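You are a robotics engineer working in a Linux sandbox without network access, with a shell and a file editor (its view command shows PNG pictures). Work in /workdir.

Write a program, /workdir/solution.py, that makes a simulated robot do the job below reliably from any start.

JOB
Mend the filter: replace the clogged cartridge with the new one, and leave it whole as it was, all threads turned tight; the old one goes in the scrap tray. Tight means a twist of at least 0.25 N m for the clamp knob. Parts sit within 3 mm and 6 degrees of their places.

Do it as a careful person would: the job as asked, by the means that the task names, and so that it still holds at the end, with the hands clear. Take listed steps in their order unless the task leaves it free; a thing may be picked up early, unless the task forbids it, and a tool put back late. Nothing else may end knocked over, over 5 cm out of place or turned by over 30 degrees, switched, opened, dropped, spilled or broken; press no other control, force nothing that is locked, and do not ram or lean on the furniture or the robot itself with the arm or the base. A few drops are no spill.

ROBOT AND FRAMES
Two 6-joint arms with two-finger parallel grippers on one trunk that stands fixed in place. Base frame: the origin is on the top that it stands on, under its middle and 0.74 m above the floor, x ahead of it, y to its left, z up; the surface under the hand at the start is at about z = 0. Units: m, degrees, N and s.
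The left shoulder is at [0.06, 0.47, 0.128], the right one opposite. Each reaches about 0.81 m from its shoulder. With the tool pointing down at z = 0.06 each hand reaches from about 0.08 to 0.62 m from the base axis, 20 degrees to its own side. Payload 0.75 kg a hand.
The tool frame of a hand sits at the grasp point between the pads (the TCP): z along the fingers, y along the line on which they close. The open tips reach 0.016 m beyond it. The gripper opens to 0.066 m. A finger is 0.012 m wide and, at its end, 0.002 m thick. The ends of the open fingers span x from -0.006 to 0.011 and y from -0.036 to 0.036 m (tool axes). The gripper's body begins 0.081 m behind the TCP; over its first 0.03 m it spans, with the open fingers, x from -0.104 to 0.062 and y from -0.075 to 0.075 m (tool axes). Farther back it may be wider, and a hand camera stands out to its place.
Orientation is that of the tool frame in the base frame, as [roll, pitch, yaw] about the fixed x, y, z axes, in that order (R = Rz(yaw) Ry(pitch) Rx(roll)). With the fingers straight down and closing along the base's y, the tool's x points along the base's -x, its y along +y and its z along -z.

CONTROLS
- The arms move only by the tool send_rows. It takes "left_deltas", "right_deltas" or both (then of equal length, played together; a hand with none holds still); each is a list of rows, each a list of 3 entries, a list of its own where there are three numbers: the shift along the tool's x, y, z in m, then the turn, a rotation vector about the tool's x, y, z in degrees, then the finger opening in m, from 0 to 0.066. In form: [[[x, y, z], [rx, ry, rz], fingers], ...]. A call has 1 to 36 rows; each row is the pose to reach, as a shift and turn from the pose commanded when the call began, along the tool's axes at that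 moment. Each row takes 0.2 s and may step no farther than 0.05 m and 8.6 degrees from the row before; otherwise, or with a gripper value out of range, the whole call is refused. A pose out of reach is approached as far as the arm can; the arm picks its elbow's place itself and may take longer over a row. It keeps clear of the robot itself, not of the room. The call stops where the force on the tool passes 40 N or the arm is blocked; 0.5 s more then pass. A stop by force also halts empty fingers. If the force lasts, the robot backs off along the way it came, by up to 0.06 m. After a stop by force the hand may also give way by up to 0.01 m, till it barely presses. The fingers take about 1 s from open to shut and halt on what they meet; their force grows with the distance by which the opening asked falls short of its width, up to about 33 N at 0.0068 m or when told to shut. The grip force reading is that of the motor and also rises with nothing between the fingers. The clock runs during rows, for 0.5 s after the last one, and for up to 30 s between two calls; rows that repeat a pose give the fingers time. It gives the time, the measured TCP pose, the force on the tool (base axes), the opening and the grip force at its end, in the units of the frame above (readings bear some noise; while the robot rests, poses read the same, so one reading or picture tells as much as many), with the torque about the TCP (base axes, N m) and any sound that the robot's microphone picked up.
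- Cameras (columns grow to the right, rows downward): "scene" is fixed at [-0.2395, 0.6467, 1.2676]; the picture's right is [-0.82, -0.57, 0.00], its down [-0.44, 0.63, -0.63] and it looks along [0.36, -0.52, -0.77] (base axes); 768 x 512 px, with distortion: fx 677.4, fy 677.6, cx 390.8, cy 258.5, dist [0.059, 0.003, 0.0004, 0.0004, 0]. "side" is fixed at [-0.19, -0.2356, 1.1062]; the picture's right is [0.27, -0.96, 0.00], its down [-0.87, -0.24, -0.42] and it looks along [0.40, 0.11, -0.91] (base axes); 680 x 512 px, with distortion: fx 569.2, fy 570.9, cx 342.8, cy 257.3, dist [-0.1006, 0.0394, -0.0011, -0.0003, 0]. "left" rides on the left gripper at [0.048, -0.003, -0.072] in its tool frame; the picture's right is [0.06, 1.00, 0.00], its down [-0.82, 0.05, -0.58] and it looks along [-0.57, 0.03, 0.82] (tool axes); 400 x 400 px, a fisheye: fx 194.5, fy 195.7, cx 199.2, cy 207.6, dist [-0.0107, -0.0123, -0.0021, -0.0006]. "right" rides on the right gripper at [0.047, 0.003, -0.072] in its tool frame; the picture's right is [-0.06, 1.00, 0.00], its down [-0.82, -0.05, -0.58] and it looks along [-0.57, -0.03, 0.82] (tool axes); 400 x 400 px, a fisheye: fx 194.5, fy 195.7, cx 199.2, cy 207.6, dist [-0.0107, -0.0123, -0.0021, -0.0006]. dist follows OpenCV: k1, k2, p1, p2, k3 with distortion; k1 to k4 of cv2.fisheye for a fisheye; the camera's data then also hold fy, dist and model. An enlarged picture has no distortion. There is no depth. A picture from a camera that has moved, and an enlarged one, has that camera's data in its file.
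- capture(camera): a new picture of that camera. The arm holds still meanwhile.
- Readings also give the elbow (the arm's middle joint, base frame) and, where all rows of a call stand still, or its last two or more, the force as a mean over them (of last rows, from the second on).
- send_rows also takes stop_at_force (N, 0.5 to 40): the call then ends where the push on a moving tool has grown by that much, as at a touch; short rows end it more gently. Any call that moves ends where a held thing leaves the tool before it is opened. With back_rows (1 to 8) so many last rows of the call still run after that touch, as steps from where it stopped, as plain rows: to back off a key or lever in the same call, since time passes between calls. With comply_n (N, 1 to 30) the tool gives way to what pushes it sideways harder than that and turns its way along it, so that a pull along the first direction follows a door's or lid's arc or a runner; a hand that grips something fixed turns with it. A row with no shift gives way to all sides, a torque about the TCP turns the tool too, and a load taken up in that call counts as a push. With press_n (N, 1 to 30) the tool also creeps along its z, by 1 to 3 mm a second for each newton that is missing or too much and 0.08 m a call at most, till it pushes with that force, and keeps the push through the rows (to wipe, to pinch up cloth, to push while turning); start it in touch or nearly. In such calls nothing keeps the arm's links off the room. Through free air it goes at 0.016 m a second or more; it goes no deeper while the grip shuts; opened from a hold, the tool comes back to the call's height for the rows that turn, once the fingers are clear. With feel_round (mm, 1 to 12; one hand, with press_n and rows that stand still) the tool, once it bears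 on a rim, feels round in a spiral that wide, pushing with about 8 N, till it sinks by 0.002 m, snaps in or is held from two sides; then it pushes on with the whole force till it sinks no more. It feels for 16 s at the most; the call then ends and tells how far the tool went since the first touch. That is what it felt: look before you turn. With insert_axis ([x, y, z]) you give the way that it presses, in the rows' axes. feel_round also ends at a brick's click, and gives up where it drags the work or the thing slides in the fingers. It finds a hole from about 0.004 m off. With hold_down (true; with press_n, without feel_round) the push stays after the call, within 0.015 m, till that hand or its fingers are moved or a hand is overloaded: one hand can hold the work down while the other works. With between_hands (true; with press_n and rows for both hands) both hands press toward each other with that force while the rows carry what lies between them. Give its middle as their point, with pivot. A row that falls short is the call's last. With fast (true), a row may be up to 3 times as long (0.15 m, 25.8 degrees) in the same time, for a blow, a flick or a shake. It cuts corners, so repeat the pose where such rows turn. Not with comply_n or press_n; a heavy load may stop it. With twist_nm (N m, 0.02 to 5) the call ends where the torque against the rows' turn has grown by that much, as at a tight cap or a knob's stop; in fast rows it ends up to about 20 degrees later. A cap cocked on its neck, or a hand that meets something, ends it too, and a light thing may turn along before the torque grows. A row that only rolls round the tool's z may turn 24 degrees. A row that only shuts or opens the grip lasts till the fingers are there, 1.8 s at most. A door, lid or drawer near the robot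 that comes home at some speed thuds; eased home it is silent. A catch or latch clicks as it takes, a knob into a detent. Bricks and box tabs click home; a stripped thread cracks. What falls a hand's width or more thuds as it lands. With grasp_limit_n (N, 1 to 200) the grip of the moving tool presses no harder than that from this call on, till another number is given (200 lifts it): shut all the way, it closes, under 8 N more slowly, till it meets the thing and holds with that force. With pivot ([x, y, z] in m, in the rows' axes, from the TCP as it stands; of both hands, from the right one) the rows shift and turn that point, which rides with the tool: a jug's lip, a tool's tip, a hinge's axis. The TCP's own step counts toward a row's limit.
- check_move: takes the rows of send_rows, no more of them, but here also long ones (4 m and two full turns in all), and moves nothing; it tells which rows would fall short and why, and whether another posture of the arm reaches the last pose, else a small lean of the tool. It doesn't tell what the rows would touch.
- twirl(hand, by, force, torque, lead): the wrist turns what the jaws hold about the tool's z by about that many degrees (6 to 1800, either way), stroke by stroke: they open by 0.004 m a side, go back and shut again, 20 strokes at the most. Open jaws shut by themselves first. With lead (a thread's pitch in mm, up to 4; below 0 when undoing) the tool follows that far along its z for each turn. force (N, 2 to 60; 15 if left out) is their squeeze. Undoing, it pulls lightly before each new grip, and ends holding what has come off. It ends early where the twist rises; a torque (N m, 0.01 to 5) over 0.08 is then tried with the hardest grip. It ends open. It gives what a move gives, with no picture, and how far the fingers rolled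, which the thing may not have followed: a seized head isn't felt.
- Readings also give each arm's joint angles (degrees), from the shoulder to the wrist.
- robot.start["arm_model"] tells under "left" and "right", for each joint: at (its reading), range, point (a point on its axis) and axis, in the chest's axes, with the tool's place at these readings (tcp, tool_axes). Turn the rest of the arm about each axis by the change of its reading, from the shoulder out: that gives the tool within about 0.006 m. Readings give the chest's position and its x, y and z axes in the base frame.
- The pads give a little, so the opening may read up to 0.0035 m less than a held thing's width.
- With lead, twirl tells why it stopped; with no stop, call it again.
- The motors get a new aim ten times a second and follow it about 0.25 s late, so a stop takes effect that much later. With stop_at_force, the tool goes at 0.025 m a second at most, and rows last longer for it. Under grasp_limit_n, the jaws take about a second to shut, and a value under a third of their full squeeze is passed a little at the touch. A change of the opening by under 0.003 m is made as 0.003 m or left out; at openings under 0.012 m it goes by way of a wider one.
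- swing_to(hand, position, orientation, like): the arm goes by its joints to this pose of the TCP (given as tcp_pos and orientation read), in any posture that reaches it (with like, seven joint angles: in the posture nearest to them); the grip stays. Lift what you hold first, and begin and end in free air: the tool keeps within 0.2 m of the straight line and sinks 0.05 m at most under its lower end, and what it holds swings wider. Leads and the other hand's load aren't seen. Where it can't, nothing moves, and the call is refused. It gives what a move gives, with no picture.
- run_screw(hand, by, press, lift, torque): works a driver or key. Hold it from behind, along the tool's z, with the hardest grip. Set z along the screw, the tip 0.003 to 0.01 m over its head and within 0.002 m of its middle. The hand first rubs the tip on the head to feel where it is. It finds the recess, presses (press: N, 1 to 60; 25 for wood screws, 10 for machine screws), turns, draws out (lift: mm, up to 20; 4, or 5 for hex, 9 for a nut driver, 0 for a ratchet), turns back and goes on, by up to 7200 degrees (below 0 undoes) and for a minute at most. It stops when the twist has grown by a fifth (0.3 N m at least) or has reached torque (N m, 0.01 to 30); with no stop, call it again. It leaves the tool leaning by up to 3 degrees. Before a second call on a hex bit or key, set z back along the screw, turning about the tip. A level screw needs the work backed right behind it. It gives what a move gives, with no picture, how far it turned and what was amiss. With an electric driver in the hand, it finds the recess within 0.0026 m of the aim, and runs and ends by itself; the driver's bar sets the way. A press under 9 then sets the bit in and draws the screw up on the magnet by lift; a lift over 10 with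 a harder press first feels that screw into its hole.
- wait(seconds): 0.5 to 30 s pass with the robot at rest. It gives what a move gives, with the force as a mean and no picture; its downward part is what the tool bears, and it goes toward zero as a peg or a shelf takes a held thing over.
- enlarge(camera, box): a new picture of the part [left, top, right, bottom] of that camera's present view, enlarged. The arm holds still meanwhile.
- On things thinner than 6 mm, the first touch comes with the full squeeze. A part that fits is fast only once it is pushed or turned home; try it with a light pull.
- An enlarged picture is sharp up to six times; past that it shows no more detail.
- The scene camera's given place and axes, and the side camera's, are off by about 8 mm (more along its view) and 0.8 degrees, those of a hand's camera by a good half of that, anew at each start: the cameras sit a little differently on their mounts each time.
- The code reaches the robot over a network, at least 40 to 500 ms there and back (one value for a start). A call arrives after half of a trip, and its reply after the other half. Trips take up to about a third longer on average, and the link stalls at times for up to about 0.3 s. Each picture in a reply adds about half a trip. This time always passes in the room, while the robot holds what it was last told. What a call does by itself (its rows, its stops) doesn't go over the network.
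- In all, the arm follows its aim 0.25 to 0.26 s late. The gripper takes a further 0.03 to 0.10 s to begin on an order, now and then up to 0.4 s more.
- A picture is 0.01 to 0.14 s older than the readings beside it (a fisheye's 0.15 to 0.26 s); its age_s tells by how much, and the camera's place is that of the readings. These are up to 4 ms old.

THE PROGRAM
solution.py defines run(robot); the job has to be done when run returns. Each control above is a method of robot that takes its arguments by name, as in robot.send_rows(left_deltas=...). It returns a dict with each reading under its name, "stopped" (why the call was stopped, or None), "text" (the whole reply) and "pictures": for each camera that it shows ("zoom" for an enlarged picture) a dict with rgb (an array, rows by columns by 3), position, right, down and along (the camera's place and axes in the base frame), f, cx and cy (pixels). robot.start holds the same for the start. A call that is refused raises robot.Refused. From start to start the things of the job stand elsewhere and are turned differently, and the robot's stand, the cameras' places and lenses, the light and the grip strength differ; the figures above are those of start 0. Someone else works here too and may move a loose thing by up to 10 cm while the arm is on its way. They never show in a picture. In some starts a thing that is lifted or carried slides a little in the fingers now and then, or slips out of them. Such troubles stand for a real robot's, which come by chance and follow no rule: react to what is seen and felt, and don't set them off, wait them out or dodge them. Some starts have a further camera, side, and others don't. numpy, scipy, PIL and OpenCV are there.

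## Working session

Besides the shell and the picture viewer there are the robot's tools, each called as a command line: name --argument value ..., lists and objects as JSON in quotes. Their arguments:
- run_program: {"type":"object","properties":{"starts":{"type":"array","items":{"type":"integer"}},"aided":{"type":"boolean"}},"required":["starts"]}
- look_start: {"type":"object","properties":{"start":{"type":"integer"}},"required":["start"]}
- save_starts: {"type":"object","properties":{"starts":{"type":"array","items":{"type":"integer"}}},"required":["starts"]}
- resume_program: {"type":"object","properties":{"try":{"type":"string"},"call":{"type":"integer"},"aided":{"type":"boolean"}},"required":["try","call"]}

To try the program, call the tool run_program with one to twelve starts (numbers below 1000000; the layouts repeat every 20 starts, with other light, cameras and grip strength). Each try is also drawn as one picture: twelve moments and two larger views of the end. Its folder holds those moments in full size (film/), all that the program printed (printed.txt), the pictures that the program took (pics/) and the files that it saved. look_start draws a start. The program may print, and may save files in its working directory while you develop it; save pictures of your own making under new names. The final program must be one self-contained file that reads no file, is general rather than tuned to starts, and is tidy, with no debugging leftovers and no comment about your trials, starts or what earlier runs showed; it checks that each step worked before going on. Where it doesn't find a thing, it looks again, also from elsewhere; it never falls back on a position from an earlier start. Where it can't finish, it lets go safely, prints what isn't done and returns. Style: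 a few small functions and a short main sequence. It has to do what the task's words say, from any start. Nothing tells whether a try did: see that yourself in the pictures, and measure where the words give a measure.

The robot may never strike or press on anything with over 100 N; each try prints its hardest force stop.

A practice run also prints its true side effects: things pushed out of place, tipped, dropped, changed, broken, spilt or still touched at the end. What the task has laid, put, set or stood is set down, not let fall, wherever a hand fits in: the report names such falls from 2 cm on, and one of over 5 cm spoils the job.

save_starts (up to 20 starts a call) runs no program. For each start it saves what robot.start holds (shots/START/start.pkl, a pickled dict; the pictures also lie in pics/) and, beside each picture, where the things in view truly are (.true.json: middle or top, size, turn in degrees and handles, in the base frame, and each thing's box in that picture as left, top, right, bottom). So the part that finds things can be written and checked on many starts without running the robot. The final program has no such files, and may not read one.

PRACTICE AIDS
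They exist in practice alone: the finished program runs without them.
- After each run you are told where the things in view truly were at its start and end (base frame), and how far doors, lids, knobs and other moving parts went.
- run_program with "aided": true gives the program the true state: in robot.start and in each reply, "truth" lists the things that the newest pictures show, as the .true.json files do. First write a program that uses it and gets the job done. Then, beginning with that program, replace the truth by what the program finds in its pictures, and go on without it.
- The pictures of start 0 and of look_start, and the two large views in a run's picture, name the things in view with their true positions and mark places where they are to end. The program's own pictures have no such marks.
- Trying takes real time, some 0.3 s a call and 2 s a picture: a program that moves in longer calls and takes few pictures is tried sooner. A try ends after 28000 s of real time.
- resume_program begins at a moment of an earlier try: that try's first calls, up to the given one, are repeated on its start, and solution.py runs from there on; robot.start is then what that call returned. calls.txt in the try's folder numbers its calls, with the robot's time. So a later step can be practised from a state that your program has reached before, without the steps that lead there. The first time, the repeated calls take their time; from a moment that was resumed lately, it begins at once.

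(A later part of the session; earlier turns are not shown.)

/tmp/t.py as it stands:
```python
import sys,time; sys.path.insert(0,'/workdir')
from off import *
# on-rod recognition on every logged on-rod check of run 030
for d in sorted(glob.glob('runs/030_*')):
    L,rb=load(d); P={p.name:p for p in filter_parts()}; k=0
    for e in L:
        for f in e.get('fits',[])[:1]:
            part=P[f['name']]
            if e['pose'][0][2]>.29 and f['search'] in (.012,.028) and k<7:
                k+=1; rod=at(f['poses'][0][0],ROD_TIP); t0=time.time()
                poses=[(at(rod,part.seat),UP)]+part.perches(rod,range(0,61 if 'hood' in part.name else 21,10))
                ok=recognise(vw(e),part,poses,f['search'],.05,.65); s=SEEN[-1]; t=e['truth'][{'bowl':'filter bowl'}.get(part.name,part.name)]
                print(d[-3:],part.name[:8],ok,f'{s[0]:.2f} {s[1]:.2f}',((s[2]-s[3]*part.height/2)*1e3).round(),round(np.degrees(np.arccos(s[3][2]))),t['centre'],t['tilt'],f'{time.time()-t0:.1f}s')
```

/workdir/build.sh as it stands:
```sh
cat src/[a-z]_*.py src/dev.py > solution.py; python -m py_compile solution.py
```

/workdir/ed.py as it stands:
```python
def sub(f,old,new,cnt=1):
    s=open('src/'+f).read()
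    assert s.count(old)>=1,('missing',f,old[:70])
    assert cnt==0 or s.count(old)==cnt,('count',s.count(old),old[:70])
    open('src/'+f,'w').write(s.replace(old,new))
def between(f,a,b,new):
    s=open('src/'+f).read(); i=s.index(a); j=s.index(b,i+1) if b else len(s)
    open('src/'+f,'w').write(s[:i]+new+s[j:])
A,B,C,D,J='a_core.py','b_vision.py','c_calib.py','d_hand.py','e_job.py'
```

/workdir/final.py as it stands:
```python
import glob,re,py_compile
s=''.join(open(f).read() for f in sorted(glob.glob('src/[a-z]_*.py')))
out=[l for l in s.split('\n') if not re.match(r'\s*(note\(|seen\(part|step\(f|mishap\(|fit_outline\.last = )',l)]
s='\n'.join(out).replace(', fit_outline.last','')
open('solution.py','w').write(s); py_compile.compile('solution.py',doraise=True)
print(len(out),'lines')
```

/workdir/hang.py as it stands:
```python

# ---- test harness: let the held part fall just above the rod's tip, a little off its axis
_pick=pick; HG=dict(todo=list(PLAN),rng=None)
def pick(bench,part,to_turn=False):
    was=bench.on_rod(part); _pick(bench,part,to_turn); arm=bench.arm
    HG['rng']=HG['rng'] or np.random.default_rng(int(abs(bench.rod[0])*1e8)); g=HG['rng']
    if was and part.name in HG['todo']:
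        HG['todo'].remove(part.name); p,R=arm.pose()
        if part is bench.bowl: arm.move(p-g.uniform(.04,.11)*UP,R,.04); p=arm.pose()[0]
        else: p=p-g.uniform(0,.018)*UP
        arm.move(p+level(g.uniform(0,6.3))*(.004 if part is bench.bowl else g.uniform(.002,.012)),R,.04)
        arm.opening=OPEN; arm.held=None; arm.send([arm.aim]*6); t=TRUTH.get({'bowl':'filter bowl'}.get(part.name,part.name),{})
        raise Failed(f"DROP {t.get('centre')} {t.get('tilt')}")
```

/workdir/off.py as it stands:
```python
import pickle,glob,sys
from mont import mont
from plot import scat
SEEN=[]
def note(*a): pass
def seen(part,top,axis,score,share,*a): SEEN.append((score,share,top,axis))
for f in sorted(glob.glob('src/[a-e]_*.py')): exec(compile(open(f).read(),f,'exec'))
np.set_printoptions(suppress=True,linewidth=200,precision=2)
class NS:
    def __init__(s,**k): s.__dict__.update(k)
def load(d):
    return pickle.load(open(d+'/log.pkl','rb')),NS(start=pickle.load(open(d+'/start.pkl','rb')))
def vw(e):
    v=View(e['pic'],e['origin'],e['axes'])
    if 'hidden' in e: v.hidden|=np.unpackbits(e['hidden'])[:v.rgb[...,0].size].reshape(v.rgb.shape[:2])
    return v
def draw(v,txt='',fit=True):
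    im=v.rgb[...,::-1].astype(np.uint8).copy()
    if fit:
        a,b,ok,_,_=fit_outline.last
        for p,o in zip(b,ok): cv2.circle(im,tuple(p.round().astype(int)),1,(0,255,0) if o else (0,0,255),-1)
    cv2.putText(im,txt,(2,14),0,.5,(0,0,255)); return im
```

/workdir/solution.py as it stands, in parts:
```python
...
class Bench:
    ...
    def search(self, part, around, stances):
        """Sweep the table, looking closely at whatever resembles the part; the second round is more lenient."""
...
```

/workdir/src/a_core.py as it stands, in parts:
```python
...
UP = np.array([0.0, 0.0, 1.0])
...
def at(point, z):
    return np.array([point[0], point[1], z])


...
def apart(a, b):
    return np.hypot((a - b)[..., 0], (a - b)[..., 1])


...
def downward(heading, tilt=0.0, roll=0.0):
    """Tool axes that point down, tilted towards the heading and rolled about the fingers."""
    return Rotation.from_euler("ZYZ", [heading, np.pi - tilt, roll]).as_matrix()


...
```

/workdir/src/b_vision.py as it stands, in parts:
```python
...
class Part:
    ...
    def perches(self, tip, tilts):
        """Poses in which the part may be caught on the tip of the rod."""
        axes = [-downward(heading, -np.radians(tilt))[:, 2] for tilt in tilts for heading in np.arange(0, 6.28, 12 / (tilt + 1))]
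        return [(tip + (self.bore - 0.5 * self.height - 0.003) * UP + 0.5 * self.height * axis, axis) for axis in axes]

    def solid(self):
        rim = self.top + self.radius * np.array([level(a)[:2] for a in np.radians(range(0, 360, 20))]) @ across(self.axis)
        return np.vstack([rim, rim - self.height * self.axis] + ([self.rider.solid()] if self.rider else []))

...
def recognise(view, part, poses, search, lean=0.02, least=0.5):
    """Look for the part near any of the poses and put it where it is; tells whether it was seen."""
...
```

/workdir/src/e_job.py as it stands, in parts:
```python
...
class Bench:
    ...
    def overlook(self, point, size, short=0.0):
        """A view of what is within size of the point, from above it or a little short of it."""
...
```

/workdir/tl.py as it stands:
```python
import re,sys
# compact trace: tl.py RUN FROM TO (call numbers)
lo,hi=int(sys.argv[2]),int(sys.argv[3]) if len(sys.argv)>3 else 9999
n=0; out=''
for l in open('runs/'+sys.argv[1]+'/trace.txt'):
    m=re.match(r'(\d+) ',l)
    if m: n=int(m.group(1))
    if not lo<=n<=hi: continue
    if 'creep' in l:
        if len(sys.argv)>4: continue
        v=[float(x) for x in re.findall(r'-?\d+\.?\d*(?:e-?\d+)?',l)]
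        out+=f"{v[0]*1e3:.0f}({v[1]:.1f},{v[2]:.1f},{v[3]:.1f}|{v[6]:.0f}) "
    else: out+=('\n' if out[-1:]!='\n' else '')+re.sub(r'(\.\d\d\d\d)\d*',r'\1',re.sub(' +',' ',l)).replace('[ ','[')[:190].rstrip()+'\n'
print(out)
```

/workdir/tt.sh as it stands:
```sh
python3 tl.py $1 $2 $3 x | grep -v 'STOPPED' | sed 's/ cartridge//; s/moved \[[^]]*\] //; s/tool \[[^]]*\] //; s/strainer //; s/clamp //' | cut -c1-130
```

```bash
cd /workdir && python - <<'EOF'
from ed import *
between(B,"    def perches(self, tip, tilts):","    def solid(self):",'''    def perches(self, tip):
        """Poses in which the part may be caught on the tip of the rod; the shorter it is, the more it can tilt."""
        step = min(0.0045 / self.height, 0.17)
        axes = [-downward(heading, step * k)[:, 2] for k in range(7) for heading in np.linspace(0, 2 * np.pi, 6 * k + 1, False)]
        return [(tip + (self.bore - 0.5 * self.height - 0.002) * UP + 0.5 * self.height * axis, axis) for axis in axes]

''')
between(J,"        if apart(around, self.rod) < 0.1:","        on_hood = ",'''        poses = [(at(self.rod, part.seat), UP)] + part.perches(self.rod)
        for short in (0.07, 0.04, 0.1) if apart(around, self.rod) < 0.1 else ():
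            view = self.overlook(at(self.rod, part.seat + 0.015), 0.07, short)
            if recognise(view, part, poses, 0.028 if part in (self.knob, self.ring) else 0.012, lean=0.05, least=0.56):
                return
''')
EOF
sed -i "s/part.perches(rod,range(0,61 if 'hood' in part.name else 21,10))/part.perches(rod)/; s/.05,.65)/.05,.56)/" /tmp/t.py; OMP_NUM_THREADS=1 python /tmp/t.py | cut -c1-90
```

```text
128 bowl True 0.81 0.72 [328.  97. 104.] 7 [0.335, 0.1, 0.106] 7 0.4s
128 spacer r False 0.15 0.46 [323. 121. 147.] 62 [0.064, 0.353, 0.013] 90 0.4s
128 strainer True 0.71 0.82 [324.  95. 129.] 58 [0.331, 0.099, 0.13] 58 0.5s
130 bowl True 0.92 0.79 [176. 152. 105.] 12 [0.182, 0.152, 0.105] 12 0.3s
130 spacer r False 0.20 0.47 [172. 170.  93.] 3 [0.019, 0.108, 0.01] 0 0.5s
130 strainer True 0.76 0.79 [176. 148. 130.] 57 [0.182, 0.149, 0.13] 57 0.6s
130 clogged  False 0.53 0.43 [176. 157.  47.] 1 [0.185, 0.149, 0.066] 0 0.3s
132 bowl True 0.83 0.75 [238. 102. 104.] 12 [0.232, 0.097, 0.105] 13 0.3s
132 spacer r False 0.06 0.47 [220. 127. 158.] 51 [0.446, 0.119, 0.013] 90 0.3s
132 strainer True 0.74 0.78 [245. 106. 129.] 57 [0.238, 0.101, 0.13] 57 0.8s
133 bowl True 0.83 0.68 [239.  99. 104.] 5 [0.234, 0.1, 0.106] 7 0.3s
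133 spacer r False 0.18 0.50 [238. 127. 161.] 51 [-0.011, 0.146, 0.01] 180 0.4s
133 strainer True 0.69 0.77 [235. 100. 129.] 58 [0.231, 0.1, 0.13] 58 0.5s
133 clogged  False 0.46 0.40 [236. 111.  67.] 1 [0.235, 0.1, 0.066] 0 0.3s
135 bowl True 0.86 0.86 [280. 148. 105.] 7 [0.285, 0.149, 0.106] 7 0.4s
135 spacer r False 0.18 0.48 [272. 178. 160.] 39 [0.33, -0.048, 0.01] 180 0.5s
135 strainer True 0.63 0.79 [280. 145. 129.] 57 [0.285, 0.146, 0.13] 58 0.7s
137 bowl True 0.82 0.69 [179. 148.  81.] 1 [0.184, 0.15, 0.082] 0 0.4s
137 spacer r False 0.11 0.36 [184. 173.  95.] 5 [0.118, 0.253, 0.01] 180 0.5s
137 strainer True 0.84 0.75 [181. 146. 136.] 39 [0.186, 0.148, 0.139] 39 0.4s
137 clogged  False 0.37 0.53 [176. 154. 182.] 32 [0.231, -0.068, 0.02] 90 0.4s
138 bowl True 0.85 0.68 [182. 154. 107.] 1 [0.186, 0.15, 0.106] 6 0.4s
138 spacer r True 0.70 0.62 [186. 148. 115.] 0 [0.185, 0.149, 0.115] 0 1.4s
138 clogged  False 0.43 0.56 [181. 154. 167.] 17 [0.211, -0.084, 0.019] 90 0.3s
159 bowl True 0.85 0.67 [ 110. -101.  103.] 7 [0.114, -0.099, 0.106] 9 0.3s
159 spacer r True 0.87 0.77 [113. -98. 152.] 32 [0.115, -0.096, 0.153] 32 1.4s
```

```bash
cd /workdir; OMP_NUM_THREADS=1 python park.py '027_*' 028_start119; sh build.sh; echo "PLAN=['bowl','strainer hood','clogged cartridge']" >> solution.py; cat hang.py >> solution.py
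```

```text
027_start47 [0.18 0.15] 0.20,0.29 | 0.28,0.43 | 0.25,0.03 | 0.33,0.56 | 0.20,-0.00
027_start51 [0.18 0.15] 0.21,0.29 | 0.26,0.36 | 0.23,0.02 | 0.29,0.49 | 0.20,0.00
028_start119 [ 0.12 -0.1 ] 0.24,-0.15 | 0.20,-0.22 | 0.24,-0.07 | 0.33,-0.17 | 0.24,0.00
```

run_program --starts '[128,130,132,133,135,138]' --aided true

```text
start 128: the program ran to its end; ended at 887 s after 476 calls; force stops 0; side effects: filter old on the floor; filter old was dropped, not set down; picture: runs/031_start128/film.png
truly, at the start (base frame, m): new cartridge middle [0.13, -0.026, 0.036], turned 33.0 degrees; strainer hood middle [0.335, 0.1, 0.092], turned -90.0 degrees; filter bowl middle [0.335, 0.1, 0.082], turned -90.0 degrees; clamp knob middle [0.335, 0.1, 0.144], turned -90.0 degrees; clogged cartridge middle [0.335, 0.1, 0.066], turned -90.0 degrees; scrap tray top [0.345, -0.235, 0.004], turned -90.0 degrees; scrap tray middle [0.345, -0.235, 0.018], turned -90.0 degrees; leaflet middle [0.621, 0.047, 0.133], turned -96.0 degrees
truly, at the end (base frame, m): new cartridge middle [0.13, -0.026, 0.036], turned 33.0 degrees; strainer hood middle [0.196, 0.24, 0.023], turned 150.0 degrees; spacer ring middle [0.461, -0.139, 0.01], turned 180.0 degrees; filter bowl middle [0.333, 0.24, 0.052], turned -75.0 degrees; clamp knob middle [0.209, 0.155, 0.01], turned 100.0 degrees; clogged cartridge middle [-0.529, 0.341, -0.72], turned 124.0 degrees; scrap tray top [0.345, -0.235, 0.004], turned -90.0 degrees; scrap tray middle [0.345, -0.235, 0.018], turned -90.0 degrees
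171 put_aside bowl MISHAP DROP [0.335, 0.1, 0.106] 7
219 put_aside strainer hood MISHAP DROP [0.337, 0.097, 0.13] 58
283 put_aside clogged cartridge MISHAP DROP [-0.421, 0.18, -0.715] 83
Not finished, the cartridge is not replaced: the clogged cartridge is nowhere to be seen

start 130: the program ran to its end; ended at 4440 s after 2288 calls; force stops 1, the hardest at 40 N; side effects: filter old on the floor; picture: runs/031_start130/film.png
truly, at the start (base frame, m): new cartridge middle [0.206, -0.057, 0.036], turned 116.0 degrees; strainer hood middle [0.185, 0.15, 0.092], turned -90.0 degrees; filter bowl middle [0.185, 0.15, 0.082], turned -90.0 degrees; clamp knob middle [0.185, 0.15, 0.144], turned -90.0 degrees; clogged cartridge middle [0.185, 0.15, 0.066], turned -90.0 degrees; scrap tray top [0.195, -0.185, 0.004], turned -90.0 degrees; leaflet middle [0.436, 0.216, 0.133], turned -92.0 degrees; scrap tray middle [0.195, -0.185, 0.018], turned -90.0 degrees
truly, at the end (base frame, m): new cartridge middle [0.185, 0.149, 0.066], turned 122.0 degrees; strainer hood middle [0.185, 0.149, 0.092], turned -176.0 degrees; filter bowl middle [0.185, 0.151, 0.082], turned 122.0 degrees; clamp knob middle [0.185, 0.15, 0.144], turned 146.0 degrees; clogged cartridge middle [-0.337, -0.291, -0.72], turned 148.0 degrees; scrap tray top [0.195, -0.185, 0.004], turned -90.0 degrees; leaflet middle [0.436, 0.216, 0.133], turned -92.0 degrees; scrap tray middle [0.195, -0.185, 0.018], turned -90.0 degrees
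175 put_aside bowl MISHAP DROP [0.186, 0.15, 0.106] 7
226 put_aside strainer hood MISHAP DROP [0.181, 0.15, 0.13] 58
281 put_aside clogged cartridge MISHAP DROP [0.176, 0.133, 0.184] 9
628 put_on bowl MISHAP the bowl slipped from the fingers
811 put_in_tray clogged cartridge MISHAP the clogged cartridge was not seen well enough
945 put_in_tray clogged cartridge MISHAP the clogged cartridge is not where it was
1152 put_in_tray clogged cartridge MISHAP the clogged cartridge was not seen well enough
1182 put_in_tray clogged cartridge MISHAP the clogged cartridge was not seen well enough
1310 put_in_tray clogged cartridge MISHAP the clogged cartridge is not where it was
1489 put_in_tray clogged cartridge MISHAP the clogged cartridge is not where it was
1675 put_in_tray clogged cartridge MISHAP the clogged cartridge is not where it was
1858 put_in_tray clogged cartridge MISHAP the clogged cartridge is not where it was
2042 put_in_tray clogged cartridge MISHAP the clogged cartridge is not where it was
Not finished, the clogged cartridge is not in the scrap tray: the clogged cartridge is nowhere to be seen

start 132: the program ran to its end; ended at 1155 s after 776 calls; force stops 0; side effects: none; picture: runs/031_start132/film.png
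truly, at the start (base frame, m): new cartridge middle [0.138, 0.077, 0.036], turned 120.0 degrees; strainer hood middle [0.235, 0.1, 0.092], turned -90.0 degrees; spacer ring middle [0.235, 0.1, 0.115], turned -90.0 degrees; filter bowl middle [0.235, 0.1, 0.082], turned -90.0 degrees; clamp knob middle [0.235, 0.1, 0.144], turned -90.0 degrees; clogged cartridge middle [0.235, 0.1, 0.066], turned -90.0 degrees; scrap tray top [0.178, -0.104, 0.004], turned -34.0 degrees; leaflet middle [0.554, 0.129, 0.133], turned -86.0 degrees; scrap tray middle [0.178, -0.104, 0.018], turned -34.0 degrees
truly, at the end (base frame, m): new cartridge middle [0.235, 0.101, 0.066], turned 134.0 degrees; strainer hood middle [0.235, 0.101, 0.092], turned -32.0 degrees; spacer ring middle [0.235, 0.1, 0.115], turned 152.0 degrees; filter bowl middle [0.235, 0.1, 0.082], turned -89.0 degrees; clamp knob middle [0.235, 0.1, 0.144], turned 146.0 degrees; clogged cartridge middle [0.181, -0.106, 0.024], turned -150.0 degrees; scrap tray top [0.18, -0.108, 0.004], turned -35.0 degrees
172 put_aside bowl MISHAP DROP [0.235, 0.101, 0.106] 9
205 put_aside strainer hood MISHAP the strainer hood is not where it was
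246 put_aside strainer hood MISHAP DROP [0.311, 0.064, 0.014] 0
273 put_aside clogged cartridge MISHAP DROP [0.084, 0.017, 0.019] 90
535 put_on spacer ring MISHAP the spacer ring is not where it was

start 133: the program ran to its end; ended at 3619 s after 1806 calls; force stops 0; side effects: filter old was dropped, not set down; picture: runs/031_start133/film.png
truly, at the start (base frame, m): new cartridge middle [0.153, 0.148, 0.036], turned -39.0 degrees; strainer hood middle [0.235, 0.1, 0.092], turned -90.0 degrees; filter bowl middle [0.235, 0.1, 0.082], turned -90.0 degrees; clamp knob middle [0.235, 0.1, 0.144], turned -90.0 degrees; clogged cartridge middle [0.235, 0.1, 0.066], turned -90.0 degrees; scrap tray top [0.182, -0.116, 0.004], turned -5.0 degrees; leaflet middle [0.534, 0.186, 0.133], turned -93.0 degrees
truly, at the end (base frame, m): new cartridge middle [0.235, 0.099, 0.066], turned 0.0 degrees; strainer hood middle [0.274, -0.061, 0.027], turned -140.0 degrees; spacer ring middle [0.416, 0.001, 0.013], turned -25.0 degrees; filter bowl middle [0.329, 0.214, 0.052], turned -37.0 degrees; clamp knob middle [0.238, 0.24, 0.01], turned 81.0 degrees; clogged cartridge middle [0.175, 0.24, 0.02], turned 23.0 degrees; scrap tray top [0.181, -0.117, 0.004], turned -5.0 degrees; leaflet middle [0.534, 0.186, 0.133], turned -93.0 degrees
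175 put_aside bowl MISHAP DROP [0.235, 0.1, 0.106] 7
223 put_aside strainer hood MISHAP DROP [0.24, 0.092, 0.133] 70
337 put_aside clogged cartridge MISHAP DROP [0.175, 0.24, 0.02] 90
409 put_on strainer hood MISHAP the strainer hood is not where it was
547 put_on strainer hood MISHAP the strainer hood is not where it was
557 put_on strainer hood MISHAP the strainer hood is not where it was
686 put_on strainer hood MISHAP the strainer hood is not where it was
805 put_on strainer hood MISHAP the strainer hood is not where it was
926 put_on strainer hood MISHAP the strainer hood is not where it was
1045 put_on strainer hood MISHAP the strainer hood is not where it was
1172 put_on strainer hood MISHAP the strainer hood is not where it was
1293 put_on strainer hood MISHAP the strainer hood is not where it was
1422 put_on strainer hood MISHAP the strainer hood is not where it was
1553 put_on strainer hood MISHAP the strainer hood is not where it was
1672 put_on strainer hood MISHAP the strainer hood is not where it was
Not finished, the filter is not put together again: gave up on the strainer hood: the strainer hood is not where it was

start 135: the program ran to its end; ended at 1060 s after 655 calls; force stops 0; side effects: none; picture: runs/031_start135/film.png
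truly, at the start (base frame, m): new cartridge middle [0.174, 0.036, 0.036], turned 171.0 degrees; strainer hood middle [0.285, 0.15, 0.092], turned -90.0 degrees; filter bowl middle [0.285, 0.15, 0.082], turned -90.0 degrees; clamp knob middle [0.285, 0.15, 0.144], turned -90.0 degrees; clogged cartridge middle [0.285, 0.15, 0.066], turned -90.0 degrees; scrap tray top [0.295, -0.185, 0.004], turned -90.0 degrees; leaflet middle [0.536, 0.151, 0.133], turned -75.0 degrees; scrap tray middle [0.295, -0.185, 0.018], turned -90.0 degrees
truly, at the end (base frame, m): new cartridge middle [0.285, 0.15, 0.066], turned -168.0 degrees; strainer hood middle [0.285, 0.149, 0.092], turned -132.0 degrees; filter bowl middle [0.284, 0.15, 0.082], turned -88.0 degrees; clamp knob middle [0.285, 0.15, 0.144], turned 127.0 degrees; clogged cartridge middle [0.296, -0.183, 0.024], turned 90.0 degrees; scrap tray top [0.295, -0.185, 0.004], turned -90.0 degrees; scrap tray middle [0.295, -0.185, 0.018], turned -90.0 degrees
174 put_aside bowl MISHAP DROP [0.285, 0.15, 0.106] 7
220 put_aside strainer hood MISHAP DROP [0.287, 0.147, 0.13] 58
281 put_aside clogged cartridge MISHAP DROP [0.115, 0.168, 0.02] 90

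start 138: the program ran to its end; ended at 1450 s after 874 calls; force stops 0; side effects: none; picture: runs/031_start138/film.png
truly, at the start (base frame, m): new cartridge middle [0.16, 0.043, 0.036], turned 124.0 degrees; strainer hood middle [0.185, 0.15, 0.092], turned -90.0 degrees; spacer ring middle [0.185, 0.15, 0.115], turned -90.0 degrees; filter bowl middle [0.185, 0.15, 0.082], turned -90.0 degrees; clamp knob middle [0.185, 0.15, 0.144], turned -90.0 degrees; clogged cartridge middle [0.185, 0.15, 0.066], turned -90.0 degrees; scrap tray top [0.195, -0.185, 0.004], turned -90.0 degrees; leaflet middle [0.39, 0.269, 0.133], turned -99.0 degrees; scrap tray middle [0.195, -0.185, 0.018], turned -90.0 degrees
truly, at the end (base frame, m): new cartridge middle [0.185, 0.149, 0.066], turned 80.0 degrees; strainer hood middle [0.184, 0.15, 0.092], turned -99.0 degrees; spacer ring middle [0.184, 0.15, 0.115], turned 46.0 degrees; filter bowl middle [0.186, 0.151, 0.082], turned -23.0 degrees; clamp knob middle [0.185, 0.15, 0.144], turned 137.0 degrees; clogged cartridge middle [0.197, -0.183, 0.023], turned 151.0 degrees; scrap tray top [0.195, -0.185, 0.004], turned -90.0 degrees; leaflet middle [0.392, 0.27, 0.133], turned -99.0 degrees; scrap tray middle [0.195, -0.185, 0.018], turned -90.0 degrees
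170 put_aside bowl MISHAP DROP [0.182, 0.153, 0.104] 14
219 put_aside strainer hood MISHAP DROP [0.185, 0.154, 0.13] 58
280 put_aside clogged cartridge MISHAP DROP [0.072, 0.091, 0.02] 90
295 put_on new cartridge MISHAP the new cartridge is not where it was
372 put_on strainer hood MISHAP the strainer hood is not where it was
```

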